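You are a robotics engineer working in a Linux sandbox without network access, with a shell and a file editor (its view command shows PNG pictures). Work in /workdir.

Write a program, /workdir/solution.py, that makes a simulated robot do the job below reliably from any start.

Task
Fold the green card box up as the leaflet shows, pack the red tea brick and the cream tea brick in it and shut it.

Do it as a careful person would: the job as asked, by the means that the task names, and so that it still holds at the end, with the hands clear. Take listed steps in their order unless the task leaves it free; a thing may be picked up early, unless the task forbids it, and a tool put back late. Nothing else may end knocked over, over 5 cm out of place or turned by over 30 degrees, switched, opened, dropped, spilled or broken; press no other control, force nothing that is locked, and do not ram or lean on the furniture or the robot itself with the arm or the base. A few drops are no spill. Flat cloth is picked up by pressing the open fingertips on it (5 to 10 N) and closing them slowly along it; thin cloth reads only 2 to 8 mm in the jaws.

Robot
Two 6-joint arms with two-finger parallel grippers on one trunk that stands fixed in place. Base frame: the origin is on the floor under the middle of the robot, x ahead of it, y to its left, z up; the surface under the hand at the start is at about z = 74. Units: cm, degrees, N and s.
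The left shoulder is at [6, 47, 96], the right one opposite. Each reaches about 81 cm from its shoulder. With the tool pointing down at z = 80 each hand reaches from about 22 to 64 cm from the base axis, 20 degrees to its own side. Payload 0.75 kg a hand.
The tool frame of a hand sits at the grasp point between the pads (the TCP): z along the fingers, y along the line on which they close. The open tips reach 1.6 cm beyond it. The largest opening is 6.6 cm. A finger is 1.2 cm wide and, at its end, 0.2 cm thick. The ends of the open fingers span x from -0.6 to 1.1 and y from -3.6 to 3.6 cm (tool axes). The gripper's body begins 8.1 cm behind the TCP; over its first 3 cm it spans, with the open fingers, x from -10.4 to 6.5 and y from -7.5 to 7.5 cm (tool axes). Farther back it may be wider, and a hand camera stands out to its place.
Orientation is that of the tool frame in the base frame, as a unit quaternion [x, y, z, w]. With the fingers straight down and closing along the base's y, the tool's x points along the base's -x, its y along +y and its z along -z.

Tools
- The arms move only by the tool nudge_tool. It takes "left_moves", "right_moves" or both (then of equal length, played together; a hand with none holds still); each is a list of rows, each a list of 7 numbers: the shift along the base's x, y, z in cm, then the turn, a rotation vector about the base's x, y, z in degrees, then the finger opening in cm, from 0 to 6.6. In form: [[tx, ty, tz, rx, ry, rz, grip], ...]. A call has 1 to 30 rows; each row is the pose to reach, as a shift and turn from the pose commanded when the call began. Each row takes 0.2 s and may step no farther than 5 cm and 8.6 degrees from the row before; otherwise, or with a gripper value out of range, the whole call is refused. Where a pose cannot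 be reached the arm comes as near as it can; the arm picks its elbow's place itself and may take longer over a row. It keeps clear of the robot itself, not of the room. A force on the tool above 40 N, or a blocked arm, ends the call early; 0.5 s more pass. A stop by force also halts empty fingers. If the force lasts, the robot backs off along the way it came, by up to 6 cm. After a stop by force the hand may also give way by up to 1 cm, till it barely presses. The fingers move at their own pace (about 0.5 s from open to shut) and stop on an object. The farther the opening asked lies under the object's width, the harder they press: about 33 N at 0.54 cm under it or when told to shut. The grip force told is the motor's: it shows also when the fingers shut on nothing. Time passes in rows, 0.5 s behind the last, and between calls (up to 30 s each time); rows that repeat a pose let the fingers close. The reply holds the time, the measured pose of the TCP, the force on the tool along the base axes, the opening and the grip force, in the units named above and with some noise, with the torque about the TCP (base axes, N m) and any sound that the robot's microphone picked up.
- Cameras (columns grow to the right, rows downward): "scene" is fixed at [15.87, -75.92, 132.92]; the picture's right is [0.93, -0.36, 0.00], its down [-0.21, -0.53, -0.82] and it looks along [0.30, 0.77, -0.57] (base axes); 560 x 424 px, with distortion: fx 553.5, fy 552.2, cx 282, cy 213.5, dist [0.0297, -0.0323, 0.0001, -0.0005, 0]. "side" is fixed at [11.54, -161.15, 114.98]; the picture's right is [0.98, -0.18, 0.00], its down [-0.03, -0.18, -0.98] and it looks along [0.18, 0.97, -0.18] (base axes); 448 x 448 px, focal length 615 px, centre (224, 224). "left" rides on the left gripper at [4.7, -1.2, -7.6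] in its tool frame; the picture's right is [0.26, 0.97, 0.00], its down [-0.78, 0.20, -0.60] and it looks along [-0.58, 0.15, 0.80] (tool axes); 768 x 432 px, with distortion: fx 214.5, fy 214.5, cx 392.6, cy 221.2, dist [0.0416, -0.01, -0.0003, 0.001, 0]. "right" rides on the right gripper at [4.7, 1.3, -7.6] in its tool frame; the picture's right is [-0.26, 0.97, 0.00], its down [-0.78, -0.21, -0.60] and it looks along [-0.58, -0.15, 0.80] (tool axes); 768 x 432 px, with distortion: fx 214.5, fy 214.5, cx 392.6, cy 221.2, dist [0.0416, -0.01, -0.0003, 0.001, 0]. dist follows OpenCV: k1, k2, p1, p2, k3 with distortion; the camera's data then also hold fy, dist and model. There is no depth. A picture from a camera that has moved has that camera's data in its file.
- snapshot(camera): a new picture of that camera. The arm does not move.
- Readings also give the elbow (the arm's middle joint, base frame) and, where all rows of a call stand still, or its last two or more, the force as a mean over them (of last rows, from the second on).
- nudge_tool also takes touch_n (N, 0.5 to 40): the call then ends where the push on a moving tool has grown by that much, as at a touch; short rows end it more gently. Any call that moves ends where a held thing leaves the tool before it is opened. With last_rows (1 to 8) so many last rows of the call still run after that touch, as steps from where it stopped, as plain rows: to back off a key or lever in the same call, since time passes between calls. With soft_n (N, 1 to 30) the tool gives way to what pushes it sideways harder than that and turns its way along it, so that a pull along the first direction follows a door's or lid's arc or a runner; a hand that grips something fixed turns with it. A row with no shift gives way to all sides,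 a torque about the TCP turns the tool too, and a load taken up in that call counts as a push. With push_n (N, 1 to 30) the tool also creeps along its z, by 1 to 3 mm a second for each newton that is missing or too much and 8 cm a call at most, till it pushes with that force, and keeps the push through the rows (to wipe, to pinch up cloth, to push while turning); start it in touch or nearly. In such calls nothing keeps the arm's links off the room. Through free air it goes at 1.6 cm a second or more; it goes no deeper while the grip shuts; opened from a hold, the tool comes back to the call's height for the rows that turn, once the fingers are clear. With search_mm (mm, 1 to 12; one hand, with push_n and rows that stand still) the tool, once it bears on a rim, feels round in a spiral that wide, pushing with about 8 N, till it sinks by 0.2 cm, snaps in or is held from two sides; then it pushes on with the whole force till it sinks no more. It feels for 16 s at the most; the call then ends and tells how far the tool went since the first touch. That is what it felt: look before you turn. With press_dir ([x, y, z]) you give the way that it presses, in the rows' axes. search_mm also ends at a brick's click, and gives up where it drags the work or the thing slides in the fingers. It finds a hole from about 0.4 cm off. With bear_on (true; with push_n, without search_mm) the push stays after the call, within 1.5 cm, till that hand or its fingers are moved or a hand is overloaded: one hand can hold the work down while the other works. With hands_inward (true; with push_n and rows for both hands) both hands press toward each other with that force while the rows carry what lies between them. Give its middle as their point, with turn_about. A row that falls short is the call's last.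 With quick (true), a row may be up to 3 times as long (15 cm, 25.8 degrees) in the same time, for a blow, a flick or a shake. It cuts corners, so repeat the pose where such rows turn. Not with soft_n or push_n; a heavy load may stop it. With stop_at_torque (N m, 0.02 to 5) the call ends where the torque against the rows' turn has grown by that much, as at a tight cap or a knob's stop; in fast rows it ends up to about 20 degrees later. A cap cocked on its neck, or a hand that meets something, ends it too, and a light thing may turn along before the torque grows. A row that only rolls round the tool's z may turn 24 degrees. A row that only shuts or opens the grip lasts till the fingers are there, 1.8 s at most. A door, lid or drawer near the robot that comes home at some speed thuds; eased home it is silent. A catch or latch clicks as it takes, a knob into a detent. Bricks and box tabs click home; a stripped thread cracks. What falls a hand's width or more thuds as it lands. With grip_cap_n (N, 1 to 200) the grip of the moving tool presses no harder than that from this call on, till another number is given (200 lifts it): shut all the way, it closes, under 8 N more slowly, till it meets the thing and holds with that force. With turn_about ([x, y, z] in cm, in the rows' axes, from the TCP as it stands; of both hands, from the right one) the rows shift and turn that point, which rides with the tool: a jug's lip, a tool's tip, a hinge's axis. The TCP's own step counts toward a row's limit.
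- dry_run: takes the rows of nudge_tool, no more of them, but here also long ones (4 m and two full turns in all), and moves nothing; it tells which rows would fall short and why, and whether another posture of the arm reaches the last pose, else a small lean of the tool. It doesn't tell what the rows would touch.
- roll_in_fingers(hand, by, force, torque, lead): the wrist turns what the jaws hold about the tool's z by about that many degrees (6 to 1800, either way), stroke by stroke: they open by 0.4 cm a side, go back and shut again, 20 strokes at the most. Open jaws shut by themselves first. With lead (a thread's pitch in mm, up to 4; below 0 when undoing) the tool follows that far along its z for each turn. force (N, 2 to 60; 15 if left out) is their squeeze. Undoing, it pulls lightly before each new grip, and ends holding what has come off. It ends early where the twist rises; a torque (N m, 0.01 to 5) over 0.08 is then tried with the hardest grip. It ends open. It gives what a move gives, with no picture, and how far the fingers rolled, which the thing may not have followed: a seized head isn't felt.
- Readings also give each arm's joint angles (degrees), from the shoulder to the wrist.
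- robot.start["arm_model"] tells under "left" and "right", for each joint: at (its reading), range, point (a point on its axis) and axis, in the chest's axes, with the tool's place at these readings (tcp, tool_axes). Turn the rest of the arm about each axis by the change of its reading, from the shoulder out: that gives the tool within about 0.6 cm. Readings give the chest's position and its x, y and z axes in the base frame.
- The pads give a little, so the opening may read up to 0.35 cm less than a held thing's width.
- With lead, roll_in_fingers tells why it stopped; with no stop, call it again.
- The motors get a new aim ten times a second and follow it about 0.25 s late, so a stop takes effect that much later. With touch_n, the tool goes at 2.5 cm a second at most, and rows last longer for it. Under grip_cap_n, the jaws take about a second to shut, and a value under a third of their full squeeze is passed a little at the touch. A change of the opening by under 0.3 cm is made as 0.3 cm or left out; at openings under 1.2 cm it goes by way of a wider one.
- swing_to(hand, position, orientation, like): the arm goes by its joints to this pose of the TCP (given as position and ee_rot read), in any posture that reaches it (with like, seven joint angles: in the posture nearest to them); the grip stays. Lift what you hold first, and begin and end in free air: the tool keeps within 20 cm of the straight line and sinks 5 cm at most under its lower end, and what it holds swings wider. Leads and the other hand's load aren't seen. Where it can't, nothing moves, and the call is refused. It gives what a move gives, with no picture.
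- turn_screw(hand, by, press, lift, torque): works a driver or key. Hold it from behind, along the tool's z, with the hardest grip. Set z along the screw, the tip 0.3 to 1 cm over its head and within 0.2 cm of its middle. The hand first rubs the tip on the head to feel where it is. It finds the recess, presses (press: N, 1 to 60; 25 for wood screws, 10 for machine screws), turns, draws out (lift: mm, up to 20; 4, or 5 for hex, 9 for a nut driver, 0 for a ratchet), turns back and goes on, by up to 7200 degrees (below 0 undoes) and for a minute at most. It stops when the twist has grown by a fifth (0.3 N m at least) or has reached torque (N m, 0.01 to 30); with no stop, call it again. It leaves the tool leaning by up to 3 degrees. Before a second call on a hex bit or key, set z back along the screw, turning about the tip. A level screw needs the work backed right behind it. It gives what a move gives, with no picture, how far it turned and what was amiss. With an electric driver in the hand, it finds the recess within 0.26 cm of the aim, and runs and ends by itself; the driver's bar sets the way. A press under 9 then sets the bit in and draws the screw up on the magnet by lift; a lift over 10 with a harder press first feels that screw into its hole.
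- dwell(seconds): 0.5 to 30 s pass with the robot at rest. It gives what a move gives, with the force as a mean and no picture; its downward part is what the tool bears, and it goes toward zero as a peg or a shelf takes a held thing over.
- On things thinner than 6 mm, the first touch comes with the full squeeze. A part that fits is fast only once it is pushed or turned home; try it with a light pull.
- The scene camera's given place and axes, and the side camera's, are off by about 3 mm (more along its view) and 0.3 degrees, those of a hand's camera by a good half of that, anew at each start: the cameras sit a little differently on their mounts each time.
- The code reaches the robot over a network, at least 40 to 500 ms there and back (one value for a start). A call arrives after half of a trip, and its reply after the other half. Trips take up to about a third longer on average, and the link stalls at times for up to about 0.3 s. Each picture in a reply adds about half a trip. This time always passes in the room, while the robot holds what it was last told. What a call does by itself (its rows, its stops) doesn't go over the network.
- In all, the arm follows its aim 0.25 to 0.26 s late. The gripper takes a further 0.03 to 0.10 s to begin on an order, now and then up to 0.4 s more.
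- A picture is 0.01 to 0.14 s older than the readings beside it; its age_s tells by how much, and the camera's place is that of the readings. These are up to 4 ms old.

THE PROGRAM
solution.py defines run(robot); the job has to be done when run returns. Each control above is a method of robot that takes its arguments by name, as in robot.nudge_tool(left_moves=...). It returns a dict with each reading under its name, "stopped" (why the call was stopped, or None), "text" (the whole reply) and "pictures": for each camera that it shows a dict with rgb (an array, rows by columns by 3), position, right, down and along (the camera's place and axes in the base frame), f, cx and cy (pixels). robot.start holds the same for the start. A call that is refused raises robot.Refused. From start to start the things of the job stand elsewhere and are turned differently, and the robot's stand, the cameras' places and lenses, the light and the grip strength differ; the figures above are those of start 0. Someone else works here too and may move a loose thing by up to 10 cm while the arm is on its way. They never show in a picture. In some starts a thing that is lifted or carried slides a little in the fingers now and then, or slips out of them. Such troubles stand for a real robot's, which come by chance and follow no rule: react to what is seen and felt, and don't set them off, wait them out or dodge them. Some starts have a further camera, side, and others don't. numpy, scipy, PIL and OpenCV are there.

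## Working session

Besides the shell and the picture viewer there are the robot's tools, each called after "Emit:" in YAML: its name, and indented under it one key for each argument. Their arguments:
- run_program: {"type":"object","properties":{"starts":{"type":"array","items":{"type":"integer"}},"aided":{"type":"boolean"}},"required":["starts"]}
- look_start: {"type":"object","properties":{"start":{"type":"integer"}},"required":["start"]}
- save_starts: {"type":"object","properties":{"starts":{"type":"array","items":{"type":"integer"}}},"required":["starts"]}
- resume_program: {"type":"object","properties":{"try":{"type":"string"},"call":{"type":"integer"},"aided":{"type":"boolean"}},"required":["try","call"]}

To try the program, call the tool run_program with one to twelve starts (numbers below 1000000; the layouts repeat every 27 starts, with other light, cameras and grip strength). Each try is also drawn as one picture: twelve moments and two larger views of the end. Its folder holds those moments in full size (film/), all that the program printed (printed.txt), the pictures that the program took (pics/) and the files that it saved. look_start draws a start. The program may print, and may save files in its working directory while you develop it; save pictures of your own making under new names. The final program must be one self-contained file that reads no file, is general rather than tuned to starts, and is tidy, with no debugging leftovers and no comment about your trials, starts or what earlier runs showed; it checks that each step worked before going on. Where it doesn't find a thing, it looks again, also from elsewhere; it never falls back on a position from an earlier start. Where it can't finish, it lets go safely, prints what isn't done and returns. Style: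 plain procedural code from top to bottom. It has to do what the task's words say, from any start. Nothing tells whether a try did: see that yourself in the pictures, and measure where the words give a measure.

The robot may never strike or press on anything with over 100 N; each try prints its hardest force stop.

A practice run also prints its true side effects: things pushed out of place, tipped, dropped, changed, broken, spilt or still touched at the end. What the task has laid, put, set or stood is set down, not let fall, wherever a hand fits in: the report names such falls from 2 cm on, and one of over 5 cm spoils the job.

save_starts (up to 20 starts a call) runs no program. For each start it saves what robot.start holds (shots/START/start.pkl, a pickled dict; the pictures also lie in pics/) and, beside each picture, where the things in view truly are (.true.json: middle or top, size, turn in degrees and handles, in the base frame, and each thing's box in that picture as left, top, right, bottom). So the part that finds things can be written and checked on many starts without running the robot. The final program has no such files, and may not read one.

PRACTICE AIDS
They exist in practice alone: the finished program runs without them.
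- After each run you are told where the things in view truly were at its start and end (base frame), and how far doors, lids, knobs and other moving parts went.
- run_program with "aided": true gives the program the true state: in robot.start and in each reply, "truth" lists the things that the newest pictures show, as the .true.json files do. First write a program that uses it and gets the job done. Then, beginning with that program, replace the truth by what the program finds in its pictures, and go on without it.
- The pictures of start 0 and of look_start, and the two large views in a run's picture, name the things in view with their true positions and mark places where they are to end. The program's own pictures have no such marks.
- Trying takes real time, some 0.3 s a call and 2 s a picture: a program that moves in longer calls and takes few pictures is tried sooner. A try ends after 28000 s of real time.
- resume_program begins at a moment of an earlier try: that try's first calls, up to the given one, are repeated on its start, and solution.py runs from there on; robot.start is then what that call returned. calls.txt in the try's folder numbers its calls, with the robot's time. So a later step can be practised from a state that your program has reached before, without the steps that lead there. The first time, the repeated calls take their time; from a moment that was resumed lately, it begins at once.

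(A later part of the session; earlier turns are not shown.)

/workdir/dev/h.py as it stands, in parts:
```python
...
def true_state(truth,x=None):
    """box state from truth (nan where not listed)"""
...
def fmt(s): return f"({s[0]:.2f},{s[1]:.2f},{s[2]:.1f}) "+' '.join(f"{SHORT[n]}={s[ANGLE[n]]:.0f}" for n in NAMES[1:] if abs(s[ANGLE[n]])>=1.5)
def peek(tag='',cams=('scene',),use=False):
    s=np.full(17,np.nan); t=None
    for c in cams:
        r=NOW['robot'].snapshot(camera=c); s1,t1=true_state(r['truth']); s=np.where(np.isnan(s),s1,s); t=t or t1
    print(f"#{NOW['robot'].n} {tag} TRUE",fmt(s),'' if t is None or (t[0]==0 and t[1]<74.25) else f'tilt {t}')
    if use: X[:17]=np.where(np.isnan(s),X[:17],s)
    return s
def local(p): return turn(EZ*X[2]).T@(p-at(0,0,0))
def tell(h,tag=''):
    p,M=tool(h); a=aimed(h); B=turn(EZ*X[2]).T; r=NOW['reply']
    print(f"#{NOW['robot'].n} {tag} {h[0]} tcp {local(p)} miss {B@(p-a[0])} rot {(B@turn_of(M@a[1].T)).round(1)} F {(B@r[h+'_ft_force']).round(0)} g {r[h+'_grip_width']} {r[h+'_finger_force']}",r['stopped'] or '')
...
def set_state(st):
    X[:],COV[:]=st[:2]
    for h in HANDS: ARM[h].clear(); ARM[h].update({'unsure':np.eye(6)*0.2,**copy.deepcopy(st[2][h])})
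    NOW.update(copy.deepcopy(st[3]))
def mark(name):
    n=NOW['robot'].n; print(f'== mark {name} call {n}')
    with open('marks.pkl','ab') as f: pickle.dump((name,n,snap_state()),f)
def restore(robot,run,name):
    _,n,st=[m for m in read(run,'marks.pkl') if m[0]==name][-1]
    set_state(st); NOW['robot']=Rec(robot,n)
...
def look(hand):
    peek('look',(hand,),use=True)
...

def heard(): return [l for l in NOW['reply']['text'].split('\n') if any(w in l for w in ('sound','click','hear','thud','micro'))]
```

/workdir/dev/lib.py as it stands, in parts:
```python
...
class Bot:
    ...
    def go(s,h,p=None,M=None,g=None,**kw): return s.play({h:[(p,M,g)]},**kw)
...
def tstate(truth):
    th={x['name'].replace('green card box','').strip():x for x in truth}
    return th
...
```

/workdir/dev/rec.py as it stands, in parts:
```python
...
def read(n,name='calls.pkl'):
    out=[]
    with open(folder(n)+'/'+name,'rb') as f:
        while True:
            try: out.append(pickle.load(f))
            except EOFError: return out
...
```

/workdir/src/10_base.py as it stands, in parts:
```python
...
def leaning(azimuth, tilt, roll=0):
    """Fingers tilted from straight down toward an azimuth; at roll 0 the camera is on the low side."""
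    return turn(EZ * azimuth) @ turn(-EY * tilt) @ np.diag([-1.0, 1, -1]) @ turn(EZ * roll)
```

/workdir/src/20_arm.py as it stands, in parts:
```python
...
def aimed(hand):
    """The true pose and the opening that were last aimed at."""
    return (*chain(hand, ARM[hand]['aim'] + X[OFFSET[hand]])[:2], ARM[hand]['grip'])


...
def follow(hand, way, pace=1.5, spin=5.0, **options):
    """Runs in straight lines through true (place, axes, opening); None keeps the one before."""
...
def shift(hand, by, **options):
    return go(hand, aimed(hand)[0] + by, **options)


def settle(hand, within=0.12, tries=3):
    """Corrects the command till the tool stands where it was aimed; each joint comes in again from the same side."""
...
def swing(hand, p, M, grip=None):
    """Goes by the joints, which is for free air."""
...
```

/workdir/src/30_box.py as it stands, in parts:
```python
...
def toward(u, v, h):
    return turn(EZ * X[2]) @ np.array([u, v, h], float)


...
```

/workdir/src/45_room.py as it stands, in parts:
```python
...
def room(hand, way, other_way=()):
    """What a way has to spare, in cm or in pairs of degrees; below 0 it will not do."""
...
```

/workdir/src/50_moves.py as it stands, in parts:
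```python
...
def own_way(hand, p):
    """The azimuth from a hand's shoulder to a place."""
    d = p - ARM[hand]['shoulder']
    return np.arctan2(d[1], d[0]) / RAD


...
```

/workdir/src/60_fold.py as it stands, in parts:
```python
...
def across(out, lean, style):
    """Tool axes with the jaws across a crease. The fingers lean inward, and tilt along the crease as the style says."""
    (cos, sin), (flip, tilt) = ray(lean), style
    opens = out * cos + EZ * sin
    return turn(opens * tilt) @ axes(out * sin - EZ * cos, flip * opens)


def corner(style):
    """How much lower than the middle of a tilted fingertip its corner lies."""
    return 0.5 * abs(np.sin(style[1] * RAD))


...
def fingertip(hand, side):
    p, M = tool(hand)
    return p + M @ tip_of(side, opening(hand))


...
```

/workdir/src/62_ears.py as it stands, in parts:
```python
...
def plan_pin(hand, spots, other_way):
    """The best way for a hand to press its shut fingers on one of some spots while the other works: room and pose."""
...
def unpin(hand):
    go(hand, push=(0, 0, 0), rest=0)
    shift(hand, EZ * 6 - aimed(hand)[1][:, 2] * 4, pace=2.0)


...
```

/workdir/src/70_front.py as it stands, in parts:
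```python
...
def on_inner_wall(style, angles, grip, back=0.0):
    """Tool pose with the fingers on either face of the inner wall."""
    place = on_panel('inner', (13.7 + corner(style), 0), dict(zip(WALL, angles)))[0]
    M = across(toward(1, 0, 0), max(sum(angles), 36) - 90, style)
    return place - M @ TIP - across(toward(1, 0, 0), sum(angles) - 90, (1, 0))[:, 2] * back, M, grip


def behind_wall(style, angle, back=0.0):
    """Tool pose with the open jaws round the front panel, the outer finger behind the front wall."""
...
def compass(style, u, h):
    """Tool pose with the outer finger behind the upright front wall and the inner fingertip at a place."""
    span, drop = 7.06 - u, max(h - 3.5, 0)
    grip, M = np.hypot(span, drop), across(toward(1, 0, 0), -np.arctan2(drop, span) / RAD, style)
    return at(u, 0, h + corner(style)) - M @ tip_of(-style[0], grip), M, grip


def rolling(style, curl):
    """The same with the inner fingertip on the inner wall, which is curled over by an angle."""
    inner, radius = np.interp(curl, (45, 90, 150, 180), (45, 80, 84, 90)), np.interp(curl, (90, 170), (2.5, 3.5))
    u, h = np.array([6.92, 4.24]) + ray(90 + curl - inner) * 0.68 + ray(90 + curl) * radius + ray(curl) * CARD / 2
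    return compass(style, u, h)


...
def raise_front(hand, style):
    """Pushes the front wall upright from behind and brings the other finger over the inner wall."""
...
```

View /workdir/v.png

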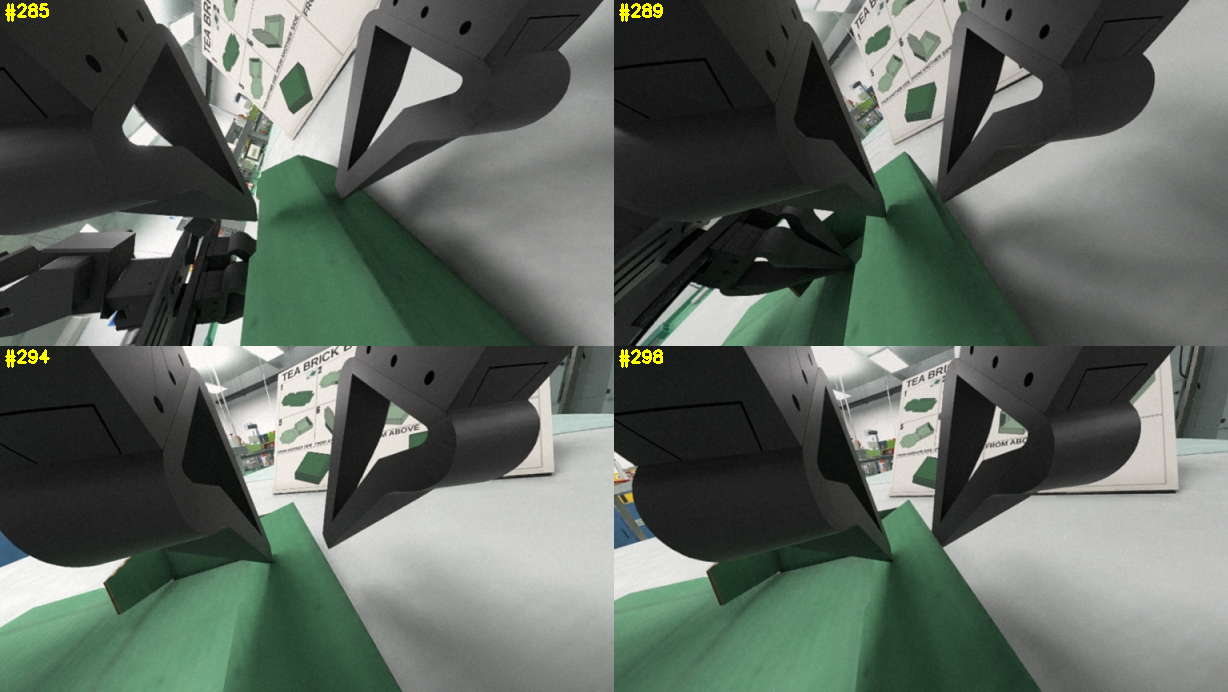

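```bash
cd /workdir
cat > dev/t9.py <<'EOF'
import sys; sys.path.insert(0,'/workdir/dev')
from h import *
st=[m for m in read(44,'marks.pkl') if m[0]=='lifted'][-1][2]; set_state(st); style=(-1,32)
print(local(aimed('left')[0]))
for a in ((27,0,0),(55,12,11),(45,58,11),(30,58,11),(20,52,40),(0,46,72)):
    w=[on_inner_wall(style,a,0)]
    print(a,round(room('right',w),1),round(room('right',w,[aimed('left')]),1),[round(plan_pin('left',[s],w)[0],1) for s in ((-3,4),(-5,4),(-9,2))])
EOF
python3 dev/t9.py
```

```text
[-3.66  3.94  2.  ]
(27, 0, 0) 0.5 0.5 [1.5, 1.5, 1.4]
(55, 12, 11) 8.0 3.6 [1.5, 1.5, 1.4]
(45, 58, 11) 1.9 -1.2 [np.float64(-0.9), np.float64(-0.5), np.float64(0.8)]
(30, 58, 11) 5.4 -0.3 [np.float64(0.4), np.float64(0.3), 1.4]
(20, 52, 40) 2.5 -0.4 [np.float64(-0.4), np.float64(-0.2), np.float64(1.2)]
(0, 46, 72) 0.3 -1.8 [np.float64(-0.3), np.float64(-0.4), np.float64(0.9)]
```

```bash
cd /workdir && cat > solution.py <<'EOF'
import sys; sys.path.insert(0,'/workdir/dev')
from h import *
def run(robot):
    restore(robot,44,'lifted'); hand=h='right'; style=(-1,32)
    unpin('left'); sp,pose=plan_pin('left',[(-9,2)],[on_inner_wall(style,a,0) for a in ((45,58,11),(0,46,72))]); pin('left',pose,18)
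    last = np.array([X[ANGLE[name]] for name in WALL])
    go(hand, *on_inner_wall(style, last, 2.0, 3.5))
    settle(hand, 0.2)
    go(hand, *on_inner_wall(style, last, 2.0))
    go(hand, grip=0); mark('pinched')
    ARM[hand]['spot'] = TIP + EZ * 2
    for a,F,d in (((55,8,7),8,65),((55,14,12),15,52),((52,30,11),15,50),((40,58,11),12,45),((20,55,30),12,80),((0,48,68),14,110)):
        c,s=ray(d)
        follow(hand, [on_inner_wall(style, b, 0) for b in np.linspace(last, a, 6)[1:]], push=toward(-c*F,0,-s*F), spin=6, rest=1); last=a
        tell(h,f'{a}'); peek('',(h,))
    back=np.array([8,28,36])
    follow(hand, [on_inner_wall(style, angles, 0) for angles in np.linspace(last, back, 7)[1:]], push=(0, 0, 0), spin=7)
    go(hand, grip=2.4)
    go(hand, *on_inner_wall(style, back, 2.4, 4)); look(h); mark('hemmed')
EOF
```

```text
(no output)
```

Emit:
resume_program:
  try: "runs/044_start20"
  call: 265
  aided: true

```text
start 20: the program ran to its end; ended at 519 s after 24 calls; force stops 0; side effects: brick box back is still touched; picture: runs/045_start20/film.png
truly, at the start (base frame, cm): green card box middle [40.9, 8.6, 74.1], turned 14.0 degrees; tea brick middle [40.4, -22.4, 74.8], turned -54.0 degrees; green card box inside top [40.9, 8.8, 74.3], turned 14.0 degrees; tea brick middle [54.5, -25.3, 74.8], turned -113.0 degrees; green card box inner wall middle [44.2, -4.7, 74.1], turned to 0.0 degrees (shut 90.0, open 0.0); green card box left side middle [31.5, 6.4, 74.1], turned to 0.0 degrees (shut 90.0, open 0.0); green card box left front ear middle [33.7, -2.5, 74.1], turned to -0.0 degrees (shut 90.0, open 0.0); green card box wall top middle [43.6, -2.4, 74.1], turned to -0.0 degrees (shut 90.0, open 0.0); green card box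 left back ear middle [29.4, 15.0, 74.1], turned to 0.0 degrees (shut 90.0, open 0.0); green card box front wall middle [43.1, -0.1, 74.1], turned to -0.0 degrees (shut 90.0, open 0.0); green card box back wall middle [38.8, 17.4, 74.1], turned to -0.0 degrees (shut 90.0, open 0.0); green card box left lid wing middle [28.3, 23.8, 74.1], turned to 0.0 degrees (shut 90.0, open 0.0); green card box right front ear middle [52.5, 2.1, 74.1], turned to -0.0 degrees (shut 90.0, open 0.0); green card box lid middle [36.8, 25.6, 74.1], turned to 0.0 degrees (shut 90.0, open 0.0); green card box right side middle [50.4, 10.9, 74.1], turned to 0.0 degrees (shut 90.0, open 0.0); green card box right back ear middle [48.3, 19.6, 74.1], turned to 0.0 degrees (shut 90.0, open 0.0)
truly, at the end (base frame, cm): green card box middle [42.0, 10.9, 74.1], turned 35.0 degrees; tea brick middle [40.4, -22.4, 74.8], turned -54.0 degrees; green card box inside top [41.9, 11.1, 74.3], turned 35.0 degrees; tea brick middle [54.5, -25.3, 74.8], turned -113.0 degrees; green card box back wall middle [36.8, 18.3, 74.1], turned to -0.0 degrees (shut 90.0, open 0.0); green card box right back ear middle [42.9, 20.3, 76.8], turned to 77.6 degrees (shut 90.0, open 0.0); green card box inner wall middle [48.9, 1.1, 77.3], turned to 2.6 degrees (shut 90.0, open 0.0); green card box wall top middle [48.3, 1.9, 75.2], turned to 53.7 degrees (shut 90.0, open 0.0); green card box lid middle [32.0, 25.2, 74.2], turned to 0.1 degrees (shut 90.0, open 0.0); green card box left back ear middle [33.2, 13.4, 76.6], turned to 78.5 degrees (shut 90.0, open 0.0); green card box front wall middle [47.1, 3.6, 74.5], turned to 9.9 degrees (shut 90.0, open 0.0); green card box left front ear middle [41.4, 1.9, 76.7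], turned to 78.9 degrees (shut 90.0, open 0.0); green card box right lid wing middle [39.0, 30.4, 74.2], turned to 0.1 degrees (shut 90.0, open 0.0); green card box right front ear middle [51.1, 8.4, 76.9], turned to 72.1 degrees (shut 90.0, open 0.0); green card box right side middle [48.8, 15.7, 76.1], turned to 71.7 degrees (shut 90.0, open 0.0); green card box left lid wing middle [24.7, 20.4, 74.2], turned to 0.1 degrees (shut 90.0, open 0.0)
truly, parts that move: green card box inner wall turns from 90 (shut) to 0 (open) degrees: 0 at the start, 0 to 13.7 on the way, 2.6 at the end; green card box left side turns from 90 (shut) to 0 (open) degrees: 0 at the start, 0 to 80.4 on the way, 78.1 at the end; green card box left front ear turns from 90 (shut) to 0 (open) degrees: -0 at the start, -0 to 80.7 on the way, 78.9 at the end; green card box wall top turns from 90 (shut) to 0 (open) degrees: -0 at the start, -0 to 102.8 on the way, 53.7 at the end; green card box left back ear turns from 90 (shut) to 0 (open) degrees: 0 at the start, 0 to 78.5 on the way, 78.5 at the end; green card box front wall turns from 90 (shut) to 0 (open) degrees: -0 at the start, -0.1 to 58 on the way, 9.9 at the end; green card box back wall turns from 90 (shut) to 0 (open) degrees: -0 at the start, -0 to -0 on the way, -0 at the end; green card box left lid wing turns from 90 (shut) to 0 (open) degrees: 0 at the start, 0 to 0.1 on the way, 0.1 at the end
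== mark pinched call 273
#274 (55, 8, 7) r tcp [11.81 -0.81  6.96] miss [ 0.88 -0.18 -0.82] rot [-0.7  0.2 -0.6] F [4. 3. 4.] g 0.2 33.3 
#275  TRUE (42.07,11.04,-54.4) front=42 top=14 inner=14 s+=72 fe+=72 be+=78 fe-=79 be-=78 
#276 (55, 14, 12) r tcp [10.42 -0.83  7.69] miss [ 0.29 -0.2  -0.31] rot [-0.6  0.  -0.2] F [10. -4. 11.] g 0.2 32.9 
#277  TRUE (42.07,11.04,-54.4) front=53 top=15 inner=14 s+=72 fe+=74 be+=78 fe-=79 be-=78 
#278 (52, 30, 11) r tcp [ 9.22 -0.82  7.96] miss [-0.11 -0.2  -0.  ] rot [-0.2  0.4  0.1] F [ 9. -3. 14.] g 0.2 33.2 
#279  TRUE (42.04,11.04,-54.5) front=58 top=23 inner=13 s+=72 fe+=77 be+=78 s-=78 fe-=80 be-=78 
#280 (40, 58, 11) r tcp [ 8.36 -0.83  7.41] miss [-0.32 -0.21  0.25] rot [0.  0.4 0.6] F [ 9. -3. 11.] g 0.2 32.9 
#281  TRUE (42.04,11.04,-54.5) front=50 top=49 inner=12 s+=72 fe+=72 be+=78 s-=78 fe-=79 be-=78 
#282 (20, 55, 30) r tcp [10.13 -1.05  4.93] miss [ 0.19 -0.43 -1.06] rot [-1.2  0.1 -0.3] F [-0. 10.  3.] g 0.2 33.3 
#283  TRUE (41.92,10.96,-55.2) front=7 top=87 inner=11 s+=72 fe+=72 be+=78 s-=78 fe-=79 be-=78 
#284 (0, 48, 68) r tcp [ 9.39 -1.09  4.14] miss [-0.36 -0.47 -0.03] rot [-0.5  0.5 -0.2] F [-2. -9. 17.] g 0.2 33.3 
#285  TRUE (41.90,10.92,-55.5) top=103 inner=13 s+=72 fe+=72 be+=78 s-=78 fe-=79 be-=78 
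#289 look TRUE (41.95,10.93,-55.0) front=10 top=54 inner=3 s+=72 fe+=72 be+=78 fe-=79 be-=78 
== mark hemmed call 289
```

```bash
cd /workdir && cat > solution.py <<'EOF'
import sys; sys.path.insert(0,'/workdir/dev')
from h import *
def run(robot):
    restore(robot,45,280); hand=h='right'; style=(-1,32)
    last=(40,58,11)
    for a,F,d in (((22,36,4),5,90),((0,40,14),14,130),((0,42,45),14,132),((0,44,78),14,134)):
        c,s=ray(d)
        follow(hand, [on_inner_wall(style, b, 0) for b in np.linspace(last, a, 6)[1:]], push=toward(-c*F,0,-s*F), spin=6, rest=1); last=a
        tell(h,f'{a}'); peek('',(h,))
    back=np.array([8,26,42])
    follow(hand, [on_inner_wall(style, angles, 0) for angles in np.linspace(last, back, 7)[1:]], push=(0, 0, 0), spin=7)
    go(hand, grip=2.4)
    go(hand, *on_inner_wall(style, back, 2.4, 4)); look(h); mark('hemmed')
    if X[ANGLE['inner']]<25: return
    way=[behind_wall(style,a) for a in (9,50,88)]+[rolling(style,70)]
    unpin('left'); pin('left',plan_pin('left',[(-1.5,4),(-3,4)],way)[1],18)
    raise_front(h,style); tell(h,'over'); peek('',(h,)); mark('up')
    follow(h,[compass(style,4.4,6.6)],pace=0.4); tell(h,'over'); peek('',(h,))
    last=70
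    for a,F in ((90,(-1,-6)),(115,(0,-8)),(140,(0,-7)),(160,(0,-5)),(180,(0,-4))):
        follow(h,[rolling(style,b) for b in np.linspace(last,a,4)[1:]],push=toward(F[0],0,F[1]),pace=0.4); last=a
        tell(h,f'{a}'); print('   ',local(fingertip(h,-style[0])),heard(),end=' '); peek('',(h,))
        if a==90: unpin('left'); shift('left',toward(-8,0,3)); mark('free')
    mark('rolled')
    go(h,grip=0,push=(0,0,-3),rest=3); tell(h,'squeeze'); print(heard()); peek('',(h,))
    go(h,grip=4);  peek('open',(h,'left','scene'),use=True); mark('front')
EOF
python3 - <<'EOF'
s=open('/workdir/src/70_front.py').read()
s=s.replace("np.interp(curl, (45, 90, 150, 180), (45, 80, 84, 90))","np.interp(curl, (68, 125, 160, 180), (42, 78, 80, 90))")
open('/workdir/src/70_front.py','w').write(s)
s=open('/workdir/dev/h.py').read()
s=s.replace("def heard(): return [l for l in NOW['reply']['text'].split('\\n') if any(w in l for w in ('sound','click','hear','thud','micro'))]","def heard(): return [l for l in NOW['reply']['text'].split('\\n') if any(w in l for w in ('sound','click','hear','thud','micro'))]")
EOF
```

```text
(no output)
```

Emit:
resume_program:
  try: "runs/045_start20"
  call: 280
  aided: true

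```text
start 20: the program ran to its end; ended at 573 s after 47 calls; force stops 0; side effects: brick box inner is still touched; picture: runs/046_start20/film.png
truly, at the start (base frame, cm): green card box middle [40.9, 8.6, 74.1], turned 14.0 degrees; tea brick middle [40.4, -22.4, 74.8], turned -54.0 degrees; green card box inside top [40.9, 8.8, 74.3], turned 14.0 degrees; tea brick middle [54.5, -25.3, 74.8], turned -113.0 degrees; green card box inner wall middle [44.2, -4.7, 74.1], turned to 0.0 degrees (shut 90.0, open 0.0); green card box left side middle [31.5, 6.4, 74.1], turned to 0.0 degrees (shut 90.0, open 0.0); green card box left front ear middle [33.7, -2.5, 74.1], turned to -0.0 degrees (shut 90.0, open 0.0); green card box wall top middle [43.6, -2.4, 74.1], turned to -0.0 degrees (shut 90.0, open 0.0); green card box left back ear middle [29.4, 15.0, 74.1], turned to 0.0 degrees (shut 90.0, open 0.0); green card box front wall middle [43.1, -0.1, 74.1], turned to -0.0 degrees (shut 90.0, open 0.0); green card box back wall middle [38.8, 17.4, 74.1], turned to -0.0 degrees (shut 90.0, open 0.0); green card box left lid wing middle [28.3, 23.8, 74.1], turned to 0.0 degrees (shut 90.0, open 0.0); green card box right front ear middle [52.5, 2.1, 74.1], turned to -0.0 degrees (shut 90.0, open 0.0); green card box lid middle [36.8, 25.6, 74.1], turned to 0.0 degrees (shut 90.0, open 0.0); green card box right side middle [50.4, 10.9, 74.1], turned to 0.0 degrees (shut 90.0, open 0.0); green card box right back ear middle [48.3, 19.6, 74.1], turned to 0.0 degrees (shut 90.0, open 0.0)
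truly, at the end (base frame, cm): green card box middle [42.1, 11.2, 74.1], turned 35.0 degrees; tea brick middle [40.4, -22.4, 74.8], turned -54.0 degrees; green card box inside top [42.0, 11.4, 74.3], turned 35.0 degrees; tea brick middle [54.5, -25.3, 74.8], turned -113.0 degrees; green card box wall top middle [46.1, 5.5, 78.5], turned to 35.6 degrees (shut 90.0, open 0.0); green card box inner wall middle [45.2, 6.8, 77.4], turned to 104.3 degrees (shut 90.0, open 0.0); green card box front wall middle [46.1, 5.5, 76.2], turned to 86.4 degrees (shut 90.0, open 0.0); green card box left front ear middle [41.6, 2.8, 76.4], turned to 89.1 degrees (shut 90.0, open 0.0); green card box right front ear middle [50.1, 8.8, 76.4], turned to 89.1 degrees (shut 90.0, open 0.0); green card box left side middle [35.7, 6.8, 76.2], turned to 86.3 degrees (shut 90.0, open 0.0); green card box right side middle [48.4, 15.7, 76.2], turned to 86.3 degrees (shut 90.0, open 0.0); green card box right back ear middle [42.5, 20.2, 76.3], turned to 77.6 degrees (shut 90.0, open 0.0); green card box left back ear middle [33.5, 13.8, 76.3], turned to 78.4 degrees (shut 90.0, open 0.0); green card box back wall middle [36.9, 18.6, 74.2], turned to 0.0 degrees (shut 90.0, open 0.0); green card box lid middle [32.0, 25.5, 74.2], turned to -0.0 degrees (shut 90.0, open 0.0); green card box right lid wing middle [39.0, 30.7, 74.2], turned to 0.1 degrees (shut 90.0, open 0.0)
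truly, parts that move: green card box inner wall turns from 90 (shut) to 0 (open) degrees: 0 at the start, 0 to 123.5 on the way, 104.3 at the end; green card box left side turns from 90 (shut) to 0 (open) degrees: 0 at the start, 0 to 86.3 on the way, 86.3 at the end; green card box left front ear turns from 90 (shut) to 0 (open) degrees: -0 at the start, -0 to 94.7 on the way, 89.1 at the end; green card box wall top turns from 90 (shut) to 0 (open) degrees: -0 at the start, -0 to 48.4 on the way, 35.6 at the end; green card box left back ear turns from 90 (shut) to 0 (open) degrees: 0 at the start, 0 to 78.5 on the way, 78.4 at the end; green card box front wall turns from 90 (shut) to 0 (open) degrees: -0 at the start, -0.1 to 91.5 on the way, 86.4 at the end; green card box back wall turns from 90 (shut) to 0 (open) degrees: -0 at the start, -0 to 0.1 on the way, 0 at the end; green card box left lid wing turns from 90 (shut) to 0 (open) degrees: 0 at the start, 0 to 0.1 on the way, 0.1 at the end
7 (0, 44, 78) r tcp [ 9.95 -0.8   3.84] miss [ 0.52 -0.18 -0.09] rot [-0.6  1.2 -1.5] F [-5. -6. 15.] g 0.2 33.4 
#288  TRUE (42.02,10.98,-54.8) top=28 inner=89 s+=72 fe+=72 be+=78 s-=82 fe-=82 be-=78 
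#292 look TRUE (42.02,10.98,-54.8) front=9 top=24 inner=47 s+=72 fe+=72 be+=78 s-=82 fe-=79 be-=78 
== mark hemmed call 292
#303 87 r tcp [ 5.3  -0.56  6.24] miss [ 0.11  0.07 -0.22] rot [-0.   0.1 -0.2] F [ 6. -4. -0.] g 6.59 0.7 
#304  TRUE (41.98,10.94,-55.2) front=87 top=22 inner=46 s+=72 fe+=93 be+=78 s-=78 fe-=89 be-=78 
#305 over r tcp [ 6.16 -0.62  7.2 ] miss [-0.17  0.   -0.15] rot [ 0.1 -0.5  0.2] F [3. 2. 2.] g 6.59 0.9 
#306  TRUE (41.88,11.00,-55.8) front=91 top=21 inner=45 s+=73 fe+=98 be+=78 s-=78 fe-=94 be-=78 
== mark up call 306
#307 over r tcp [ 6.79 -0.61  6.59] miss [-0.2   0.02  0.19] rot [ 0.3  0.4 -0.1] F [ 3. -1.  3.] g 4.06 0.1 
#308  TRUE (41.74,11.04,-56.2) front=91 top=21 inner=45 s+=73 fe+=97 be+=78 s-=78 fe-=93 be-=78 
#309 90 r tcp [ 6.43 -0.7   5.74] miss [ 0.17 -0.08 -0.25] rot [-0.5  0.4 -0.4] F [ 1. -3.  6.] g 3.47 1.1 
    [ 4.15 -0.07  4.99] [] #310  TRUE (41.74,11.04,-56.2) front=88 top=18 inner=72 s+=75 fe+=92 be+=78 s-=78 fe-=89 be-=78 
== mark free call 313
#314 115 r tcp [ 5.55 -0.64  5.75] miss [ 0.01 -0.01  0.24] rot [-0.2  0.2 -0.4] F [ 4. -9. 13.] g 3.2 0.0 
    [ 3.87 -0.    4.18] [] #315  TRUE (41.74,11.14,-56.2) front=92 top=25 inner=79 s+=79 fe+=96 be+=78 s-=79 fe-=94 be-=78 
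#316 140 r tcp [ 5.43 -0.39  5.09] miss [-0.2   0.23  0.9 ] rot [ 0.9  0.5 -0.7] F [ 1. -4. 14.] g 2.89 1.0 
    [3.98 0.27 3.45] [] #317  TRUE (41.84,11.24,-56.2) front=91 top=28 inner=92 s+=81 fe+=93 be+=78 s-=81 fe-=93 be-=78 
#318 160 r tcp [ 5.61 -0.08  4.78] miss [-0.4   0.54  1.62] rot [ 1.7  0.9 -0.6] F [ 2. -2. 15.] g 2.22 13.6 
    [4.48 0.6  3.16] [] #319  TRUE (41.88,11.44,-55.2) front=91 top=30 inner=104 s+=83 fe+=92 be+=78 s-=83 fe-=92 be-=78 
#320 180 r tcp [5.97 0.   4.63] miss [-0.61  0.63  1.96] rot [ 1.9  0.7 -0.2] F [-1.  1. 13.] g 1.68 24.9 
    [5.11 0.69 3.  ] [] #321  TRUE (41.90,11.50,-55.0) front=89 top=36 inner=113 s+=84 fe+=89 be+=78 s-=84 fe-=89 be-=78 
== mark rolled call 321
#322 squeeze r tcp [6.17 0.04 4.63] miss [-0.41  0.67  1.96] rot [ 1.9  0.6 -0.3] F [ 1. -6. 10.] g 1.05 32.9 
[]
#323  TRUE (41.92,11.52,-54.8) front=90 top=43 inner=124 s+=86 fe+=90 be+=78 s-=86 fe-=90 be-=78 
#327 open TRUE (42.06,11.22,-54.9) front=86 top=35 inner=104 s+=86 fe+=89 be+=78 s-=86 fe-=89 be-=78 
== mark front call 327
```

```bash
cd /workdir && head -8 runs/046_start20/printed.txt | cut -c1-170; python3 dev/show.py 46 right,left 319 323 325 326 -s 0.8 -c 2
```

```text
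#281 (22, 36, 4) r tcp [13.13 -0.83  5.28] miss [ 0.21 -0.2  -0.43] rot [-0.3 -0.1 -0.3] F [0. 4. 3.] g 0.2 32.7 
#282  TRUE (42.02,11.00,-54.7) front=17 top=37 inner=9 s+=72 fe+=72 be+=78 s-=78 fe-=79 be-=78 
#283 (0, 40, 14) r tcp [14.05 -0.79  3.65] miss [ 0.2  -0.17 -0.1 ] rot [-0.1  0.  -0.5] F [-5. -2. 14.] g 0.23 32.3 
#284  TRUE (42.00,10.98,-54.9) top=35 inner=16 s+=72 fe+=72 be+=78 s-=78 fe-=79 be-=78 
#285 (0, 42, 45) r tcp [12.32 -0.87  4.31] miss [ 0.59 -0.25 -0.2 ] rot [-0.7  0.7 -1.3] F [-6. -5. 12.] g 0.27 33.2 
#286  TRUE (42.02,10.98,-54.8) top=34 inner=47 s+=72 fe+=72 be+=78 s-=78 fe-=79 be-=78 
#287 (0, 44, 78) r tcp [ 9.95 -0.8   3.84] miss [ 0.52 -0.18 -0.09] rot [-0.6  1.2 -1.5] F [-5. -6. 15.] g 0.2 33.4 
#288  TRUE (42.02,10.98,-54.8) top=28 inner=89 s+=72 fe+=72 be+=78 s-=82 fe-=82 be-=78 
[319, 323, 325, 326]
```

View /workdir/v.png

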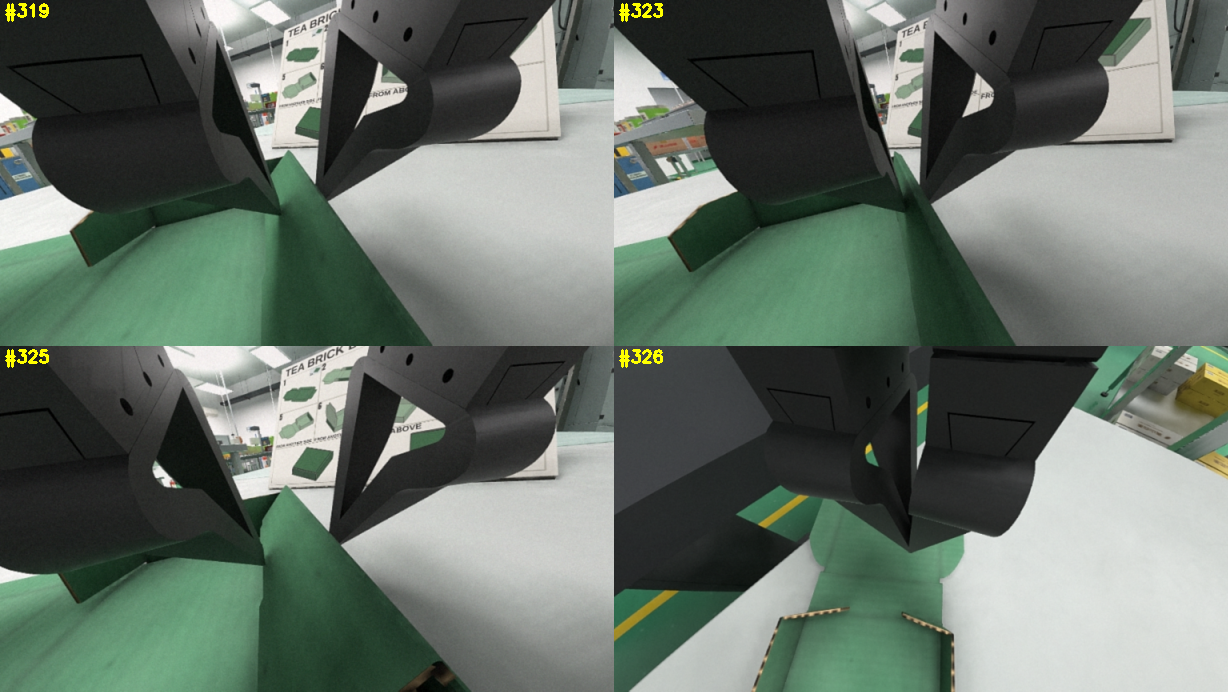

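```bash
cd /workdir && cat > solution.py <<'EOF'
import sys; sys.path.insert(0,'/workdir/dev')
from h import *
def clamp(style,h,grip,lean=0):
    M=across(toward(1,0,0),lean,style)
    return at(6.58,0,h+corner(style))-M@TIP,M,grip
def run(robot):
    restore(robot,46,322); hand=h='right'; style=(-1,32)
    peek('',(h,),use=True)
    go(h,*clamp(style,3.0,1.8),push=(0,0,-2)); tell(h,'open'); peek('',(h,))
    go(h,*clamp(style,1.6,2.2),push=(0,0,-4),pace=0.5); tell(h,'down'); peek('',(h,))
    go(h,grip=0,rest=3); tell(h,'squeeze'); print(heard()); peek('',(h,))
    go(h,*clamp(style,1.3,0),push=(0,0,-15),rest=3); tell(h,'push'); print(heard()); peek('',(h,))
    go(h,*clamp(style,1.3,0,10),push=(0,0,-22),rest=3); tell(h,'shear'); print(heard()); peek('',(h,))
    go(h,*clamp(style,1.3,0,0),push=(0,0,0))
    go(h,grip=3.5);  peek('open',(h,'scene'),use=True); mark('front')
EOF
```

```text
(no output)
```

Emit:
resume_program:
  try: "runs/046_start20"
  call: 322
  aided: true

```text
start 20: the program ran to its end; ended at 586 s after 15 calls; force stops 0; side effects: brick box inner is still touched; picture: runs/047_start20/film.png
truly, at the start (base frame, cm): green card box middle [40.9, 8.6, 74.1], turned 14.0 degrees; tea brick middle [40.4, -22.4, 74.8], turned -54.0 degrees; green card box inside top [40.9, 8.8, 74.3], turned 14.0 degrees; tea brick middle [54.5, -25.3, 74.8], turned -113.0 degrees; green card box inner wall middle [44.2, -4.7, 74.1], turned to 0.0 degrees (shut 90.0, open 0.0); green card box left side middle [31.5, 6.4, 74.1], turned to 0.0 degrees (shut 90.0, open 0.0); green card box left front ear middle [33.7, -2.5, 74.1], turned to -0.0 degrees (shut 90.0, open 0.0); green card box wall top middle [43.6, -2.4, 74.1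], turned to -0.0 degrees (shut 90.0, open 0.0); green card box left back ear middle [29.4, 15.0, 74.1], turned to 0.0 degrees (shut 90.0, open 0.0); green card box front wall middle [43.1, -0.1, 74.1], turned to -0.0 degrees (shut 90.0, open 0.0); green card box back wall middle [38.8, 17.4, 74.1], turned to -0.0 degrees (shut 90.0, open 0.0); green card box left lid wing middle [28.3, 23.8, 74.1], turned to 0.0 degrees (shut 90.0, open 0.0); green card box right front ear middle [52.5, 2.1, 74.1], turned to -0.0 degrees (shut 90.0, open 0.0); green card box lid middle [36.8, 25.6, 74.1], turned to 0.0 degrees (shut 90.0, open 0.0); green card box right side middle [50.4, 10.9, 74.1], turned to 0.0 degrees (shut 90.0, open 0.0); green card box right back ear middle [48.3, 19.6, 74.1], turned to 0.0 degrees (shut 90.0, open 0.0)
truly, at the end (base frame, cm): green card box middle [41.9, 10.9, 74.2], turned 36.0 degrees; tea brick middle [40.4, -22.4, 74.8], turned -54.0 degrees; green card box inside top [41.8, 11.0, 74.3], turned 36.0 degrees; tea brick middle [54.5, -25.3, 74.8], turned -113.0 degrees; green card box inner wall middle [45.1, 6.5, 77.2], turned to 99.7 degrees (shut 90.0, open 0.0); green card box wall top middle [46.0, 5.2, 78.5], turned to 43.4 degrees (shut 90.0, open 0.0); green card box front wall middle [46.0, 5.2, 76.2], turned to 86.2 degrees (shut 90.0, open 0.0); green card box left front ear middle [41.6, 2.5, 76.3], turned to 89.1 degrees (shut 90.0, open 0.0); green card box right front ear middle [50.0, 8.6, 76.3], turned to 89.1 degrees (shut 90.0, open 0.0); green card box left side middle [35.6, 6.4, 76.2], turned to 87.1 degrees (shut 90.0, open 0.0); green card box right side middle [48.2, 15.4, 76.2], turned to 87.1 degrees (shut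 90.0, open 0.0); green card box right back ear middle [42.2, 19.8, 76.3], turned to 77.5 degrees (shut 90.0, open 0.0); green card box left back ear middle [33.4, 13.4, 76.3], turned to 78.3 degrees (shut 90.0, open 0.0); green card box back wall middle [36.7, 18.2, 74.2], turned to -0.2 degrees (shut 90.0, open 0.0); green card box lid middle [31.8, 25.1, 74.2], turned to 0.1 degrees (shut 90.0, open 0.0); green card box right lid wing middle [38.7, 30.4, 74.2], turned to 0.1 degrees (shut 90.0, open 0.0)
truly, parts that move: green card box inner wall turns from 90 (shut) to 0 (open) degrees: 0 at the start, 0 to 123.5 on the way, 99.7 at the end; green card box left side turns from 90 (shut) to 0 (open) degrees: 0 at the start, 0 to 87.4 on the way, 87.1 at the end; green card box left front ear turns from 90 (shut) to 0 (open) degrees: -0 at the start, -0 to 94.7 on the way, 89.1 at the end; green card box wall top turns from 90 (shut) to 0 (open) degrees: -0 at the start, -0 to 60.4 on the way, 43.4 at the end; green card box left back ear turns from 90 (shut) to 0 (open) degrees: 0 at the start, 0 to 78.5 on the way, 78.3 at the end; green card box front wall turns from 90 (shut) to 0 (open) degrees: -0 at the start, -0.1 to 91.5 on the way, 86.2 at the end; green card box back wall turns from 90 (shut) to 0 (open) degrees: -0 at the start, -0.4 to 0.1 on the way, -0.2 at the end; green card box left lid wing turns from 90 (shut) to 0 (open) degrees: 0 at the start, 0 to 0.1 on the way, 0.1 at the end
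#323  TRUE (41.92,11.52,-54.8) front=91 top=43 inner=124 s+=86 fe+=90 be+=78 s-=86 fe-=90 be-=78 
#324 open r tcp [ 6.7  -0.85  4.41] miss [ 0.12 -0.23 -0.51] rot [-0.7 -0.1 -0.5] F [ 1. -2. -0.] g 1.79 1.3 
#325  TRUE (41.60,10.92,-54.7) front=89 top=38 inner=113 s+=86 fe+=89 be+=78 s-=86 fe-=89 be-=78 
#326 down r tcp [ 6.46 -0.6   3.72] miss [-0.12  0.03  0.2 ] rot [ 0.3  0.1 -0.6] F [ 1. -3.  6.] g 2.18 1.7 
#327  TRUE (41.66,11.02,-54.4) front=89 top=39 inner=112 s+=85 fe+=89 be+=78 s-=85 fe-=89 be-=78 
#328 squeeze r tcp [ 6.64 -0.47  3.64] miss [0.06 0.15 0.11] rot [ 0.2  0.1 -0.6] F [1. 0. 4.] g 0.86 24.1 
[]
#329  TRUE (41.52,11.38,-54.2) front=91 top=55 inner=122 s+=87 fe+=90 be+=78 s-=87 fe-=90 be-=78 
#330 push r tcp [ 6.69 -0.46  3.59] miss [0.11 0.17 0.36] rot [ 0.3  0.1 -0.6] F [ 1. -1. 18.] g 0.82 21.7 
[]
#331  TRUE (41.50,11.42,-54.4) front=91 top=59 inner=120 s+=87 fe+=90 be+=78 s-=87 fe-=90 be-=78 
#332 shear r tcp [ 6.53 -0.44  3.49] miss [0.24 0.18 0.29] rot [ 0.4  1.  -1.6] F [ 4. -5. 21.] g 0.97 27.3 
[]
#333  TRUE (41.50,11.42,-54.4) front=91 top=60 inner=119 s+=87 fe+=90 be+=78 s-=87 fe-=90 be-=78 
#337 open TRUE (41.92,10.90,-54.1) front=86 top=43 inner=100 s+=87 fe+=89 be+=78 s-=87 fe-=89 be-=78 
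== mark front call 337
```

```bash
cd /workdir && cat > dev/t10.py <<'EOF'
import sys; sys.path.insert(0,'/workdir/dev')
from h import *
r=read(int(sys.argv[1]))[int(sys.argv[2])][2]
s,t=true_state(r['truth']); X[:17]=np.nan_to_num(s); print(fmt(s))
for n,v in lib.tstate(r['truth']).items():
    print(n,{k:(local(np.array(x)).round(2).tolist() if k in('centre','pivot','top') else [local(np.array(y)).round(2).tolist() for y in x] if k=='handles' else x) for k,x in v.items() if k in('centre','pivot','handles','now','top','size')})
EOF
python3 dev/t10.py 47 333; python3 dev/t10.py 47 337
```

```text
(41.50,11.42,-54.4) front=91 top=60 inner=119 s+=87 fe+=90 be+=78 s-=87 fe-=90 be-=78
 {'centre': [0.02, -0.01, 0.1], 'size': [15.3, 13.8, 0.3]}
tea brick {'centre': [37.43, -10.81, 0.8], 'size': [9.0, 4.4, 1.7]}
inside {'top': [-0.2, 0.02, 0.3], 'size': [12.6, 10.1]}
wall top {'centre': [6.54, -0.01, 4.4], 'pivot': [6.9, -0.02, 4.2], 'now': 60.4}
inner wall {'centre': [6.32, 0.03, 2.5], 'handles': [[6.32, 0.03, 1.3]], 'pivot': [6.32, 0.03, 4.6], 'now': 119.0}
front wall {'centre': [6.9, -0.02, 2.2], 'pivot': [6.9, -0.02, 0.1], 'now': 90.6}
left front ear {'centre': [6.54, -5.17, 2.3], 'handles': [[6.63, -3.15, 1.6]], 'pivot': [6.53, -7.75, 2.3], 'now': 90.0}
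right front ear {'centre': [6.61, 5.23, 2.3], 'handles': [[6.65, 3.23, 2.0]], 'pivot': [6.55, 7.73, 2.3], 'now': 90.0}
left side {'centre': [0.01, -7.75, 2.2], 'pivot': [-0.01, -7.61, 0.1], 'now': 87.4}
right side {'centre': [0.03, 7.73, 2.2], 'pivot': [-0.03, 7.65, 0.1], 'now': 87.4}
right back ear {'centre': [-6.98, 5.5, 2.3], 'handles': [[-7.43, 3.85, 2.0]], 'pivot': [-6.57, 7.79, 2.3], 'now': 77.5}
left back ear {'centre': [-7.04, -5.41, 2.3], 'handles': [[-7.32, -3.73, 1.5]], 'pivot': [-6.51, -7.76, 2.3], 'now': 78.3}
back wall {'centre': [-8.94, 0.01, 0.1], 'pivot': [-6.86, -0.0, 0.1], 'now': 0.0}
lid {'centre': [-17.41, 0.05, 0.2], 'pivot': [-11.02, 0.03, 0.1], 'now': 0.0}
right lid wing {'centre': [-17.7, 8.74, 0.2], 'handles': [[-18.58, 9.74, 0.2]], 'pivot': [-17.44, 7.21, 0.2], 'now': 0.1}
(41.92,10.90,-54.1) front=86 top=43 inner=100 s+=87 fe+=89 be+=78 s-=87 fe-=89 be-=78
 {'centre': [-0.01, -0.02, 0.2], 'size': [15.3, 13.8, 0.3]}
tea brick {'centre': [36.7, -11.05, 0.8], 'size': [9.0, 4.4, 1.7]}
inside {'top': [-0.15, -0.04, 0.3], 'size': [12.6, 10.1]}
inner wall {'centre': [5.43, -0.01, 3.2], 'handles': [[4.65, -0.06, 2.3]], 'pivot': [6.79, -0.0, 4.8], 'now': 99.8}
wall top {'centre': [6.93, 0.02, 4.5], 'pivot': [7.15, -0.02, 4.2], 'now': 43.4}
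front wall {'centre': [7.01, -0.04, 2.2], 'pivot': [6.93, 0.02, 0.1], 'now': 86.2}
left front ear {'centre': [6.62, -5.19, 2.3], 'handles': [[6.67, -3.25, 1.6]], 'pivot': [6.6, -7.77, 2.3], 'now': 89.1}
right front ear {'centre': [6.61, 5.19, 2.3], 'handles': [[6.64, 3.19, 2.0]], 'pivot': [6.63, 7.77, 2.3], 'now': 89.1}
left side {'centre': [-0.06, -7.76, 2.2], 'pivot': [-0.0, -7.68, 0.2], 'now': 87.1}
right side {'centre': [0.05, 7.73, 2.2], 'pivot': [-0.01, 7.64, 0.2], 'now': 87.1}
right back ear {'centre': [-7.04, 5.45, 2.3], 'handles': [[-7.49, 3.8, 2.0]], 'pivot': [-6.56, 7.82, 2.3], 'now': 77.5}
left back ear {'centre': [-7.02, -5.43, 2.3], 'handles': [[-7.37, -3.7, 1.6]], 'pivot': [-6.58, -7.73, 2.3], 'now': 78.3}
back wall {'centre': [-8.97, 0.06, 0.2], 'pivot': [-6.89, 0.03, 0.2], 'now': -0.2}
lid {'centre': [-17.43, 0.14, 0.2], 'pivot': [-10.97, 0.02, 0.1], 'now': 0.1}
right lid wing {'centre': [-17.68, 8.83, 0.2], 'handles': [[-18.55, 9.84, 0.2]], 'pivot': [-17.43, 7.3, 0.2], 'now': 0.1}
```

```bash
cd /workdir && cat > solution.py <<'EOF'
import sys; sys.path.insert(0,'/workdir/dev')
from h import *
def clamp(style,h,grip,lean=0):
    M=across(toward(1,0,0),lean,style)
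    return at(6.58,0,h+corner(style))-M@TIP,M,grip
def run(robot):
    restore(robot,47,328); hand=h='right'; style=(-1,32)
    peek('',(h,),use=True)
    go(h,grip=0,grip_cap_n=11,rest=3); tell(h,'light'); peek('',(h,))
    best=None
    for v in (4,5,6):
      for tilt in range(6,43,6):
        for roll in (0,155,-155):
            M=leaning(own_way('left',at(6.5,v,0)),tilt,roll); p=at(6.55,v,4.6)-M@TIP
            sp=min(room('left',[(p,M),(p+EZ*3,M)],[aimed(h)]),1.5)-0.01*tilt-0.1*v
            if best is None or sp>best[0]: best=(sp,v,tilt,roll,p,M)
    print(best[:4]); p,M=best[4:]
    swing('left',p+EZ*3+toward(-5,0,2),M,0); go('left',p+EZ*1); settle('left'); ARM['left']['spot']=TIP
    for F in (6,14,22,30):
        go('left',p-EZ*0.01*F,push=-EZ*F,rest=2); tell('left',f'{F}'); print(heard(),end=''); peek('',(h,))
    mark('pressed')
    go(h,grip=0,grip_cap_n=200,rest=3); tell(h,'squeeze'); print(heard(),end=''); peek('',(h,))
    unpin('left'); peek('',(h,))
    go(h,grip=3.5);  peek('open',(h,'scene'),use=True); mark('front')
EOF
```

```text
(no output)
```

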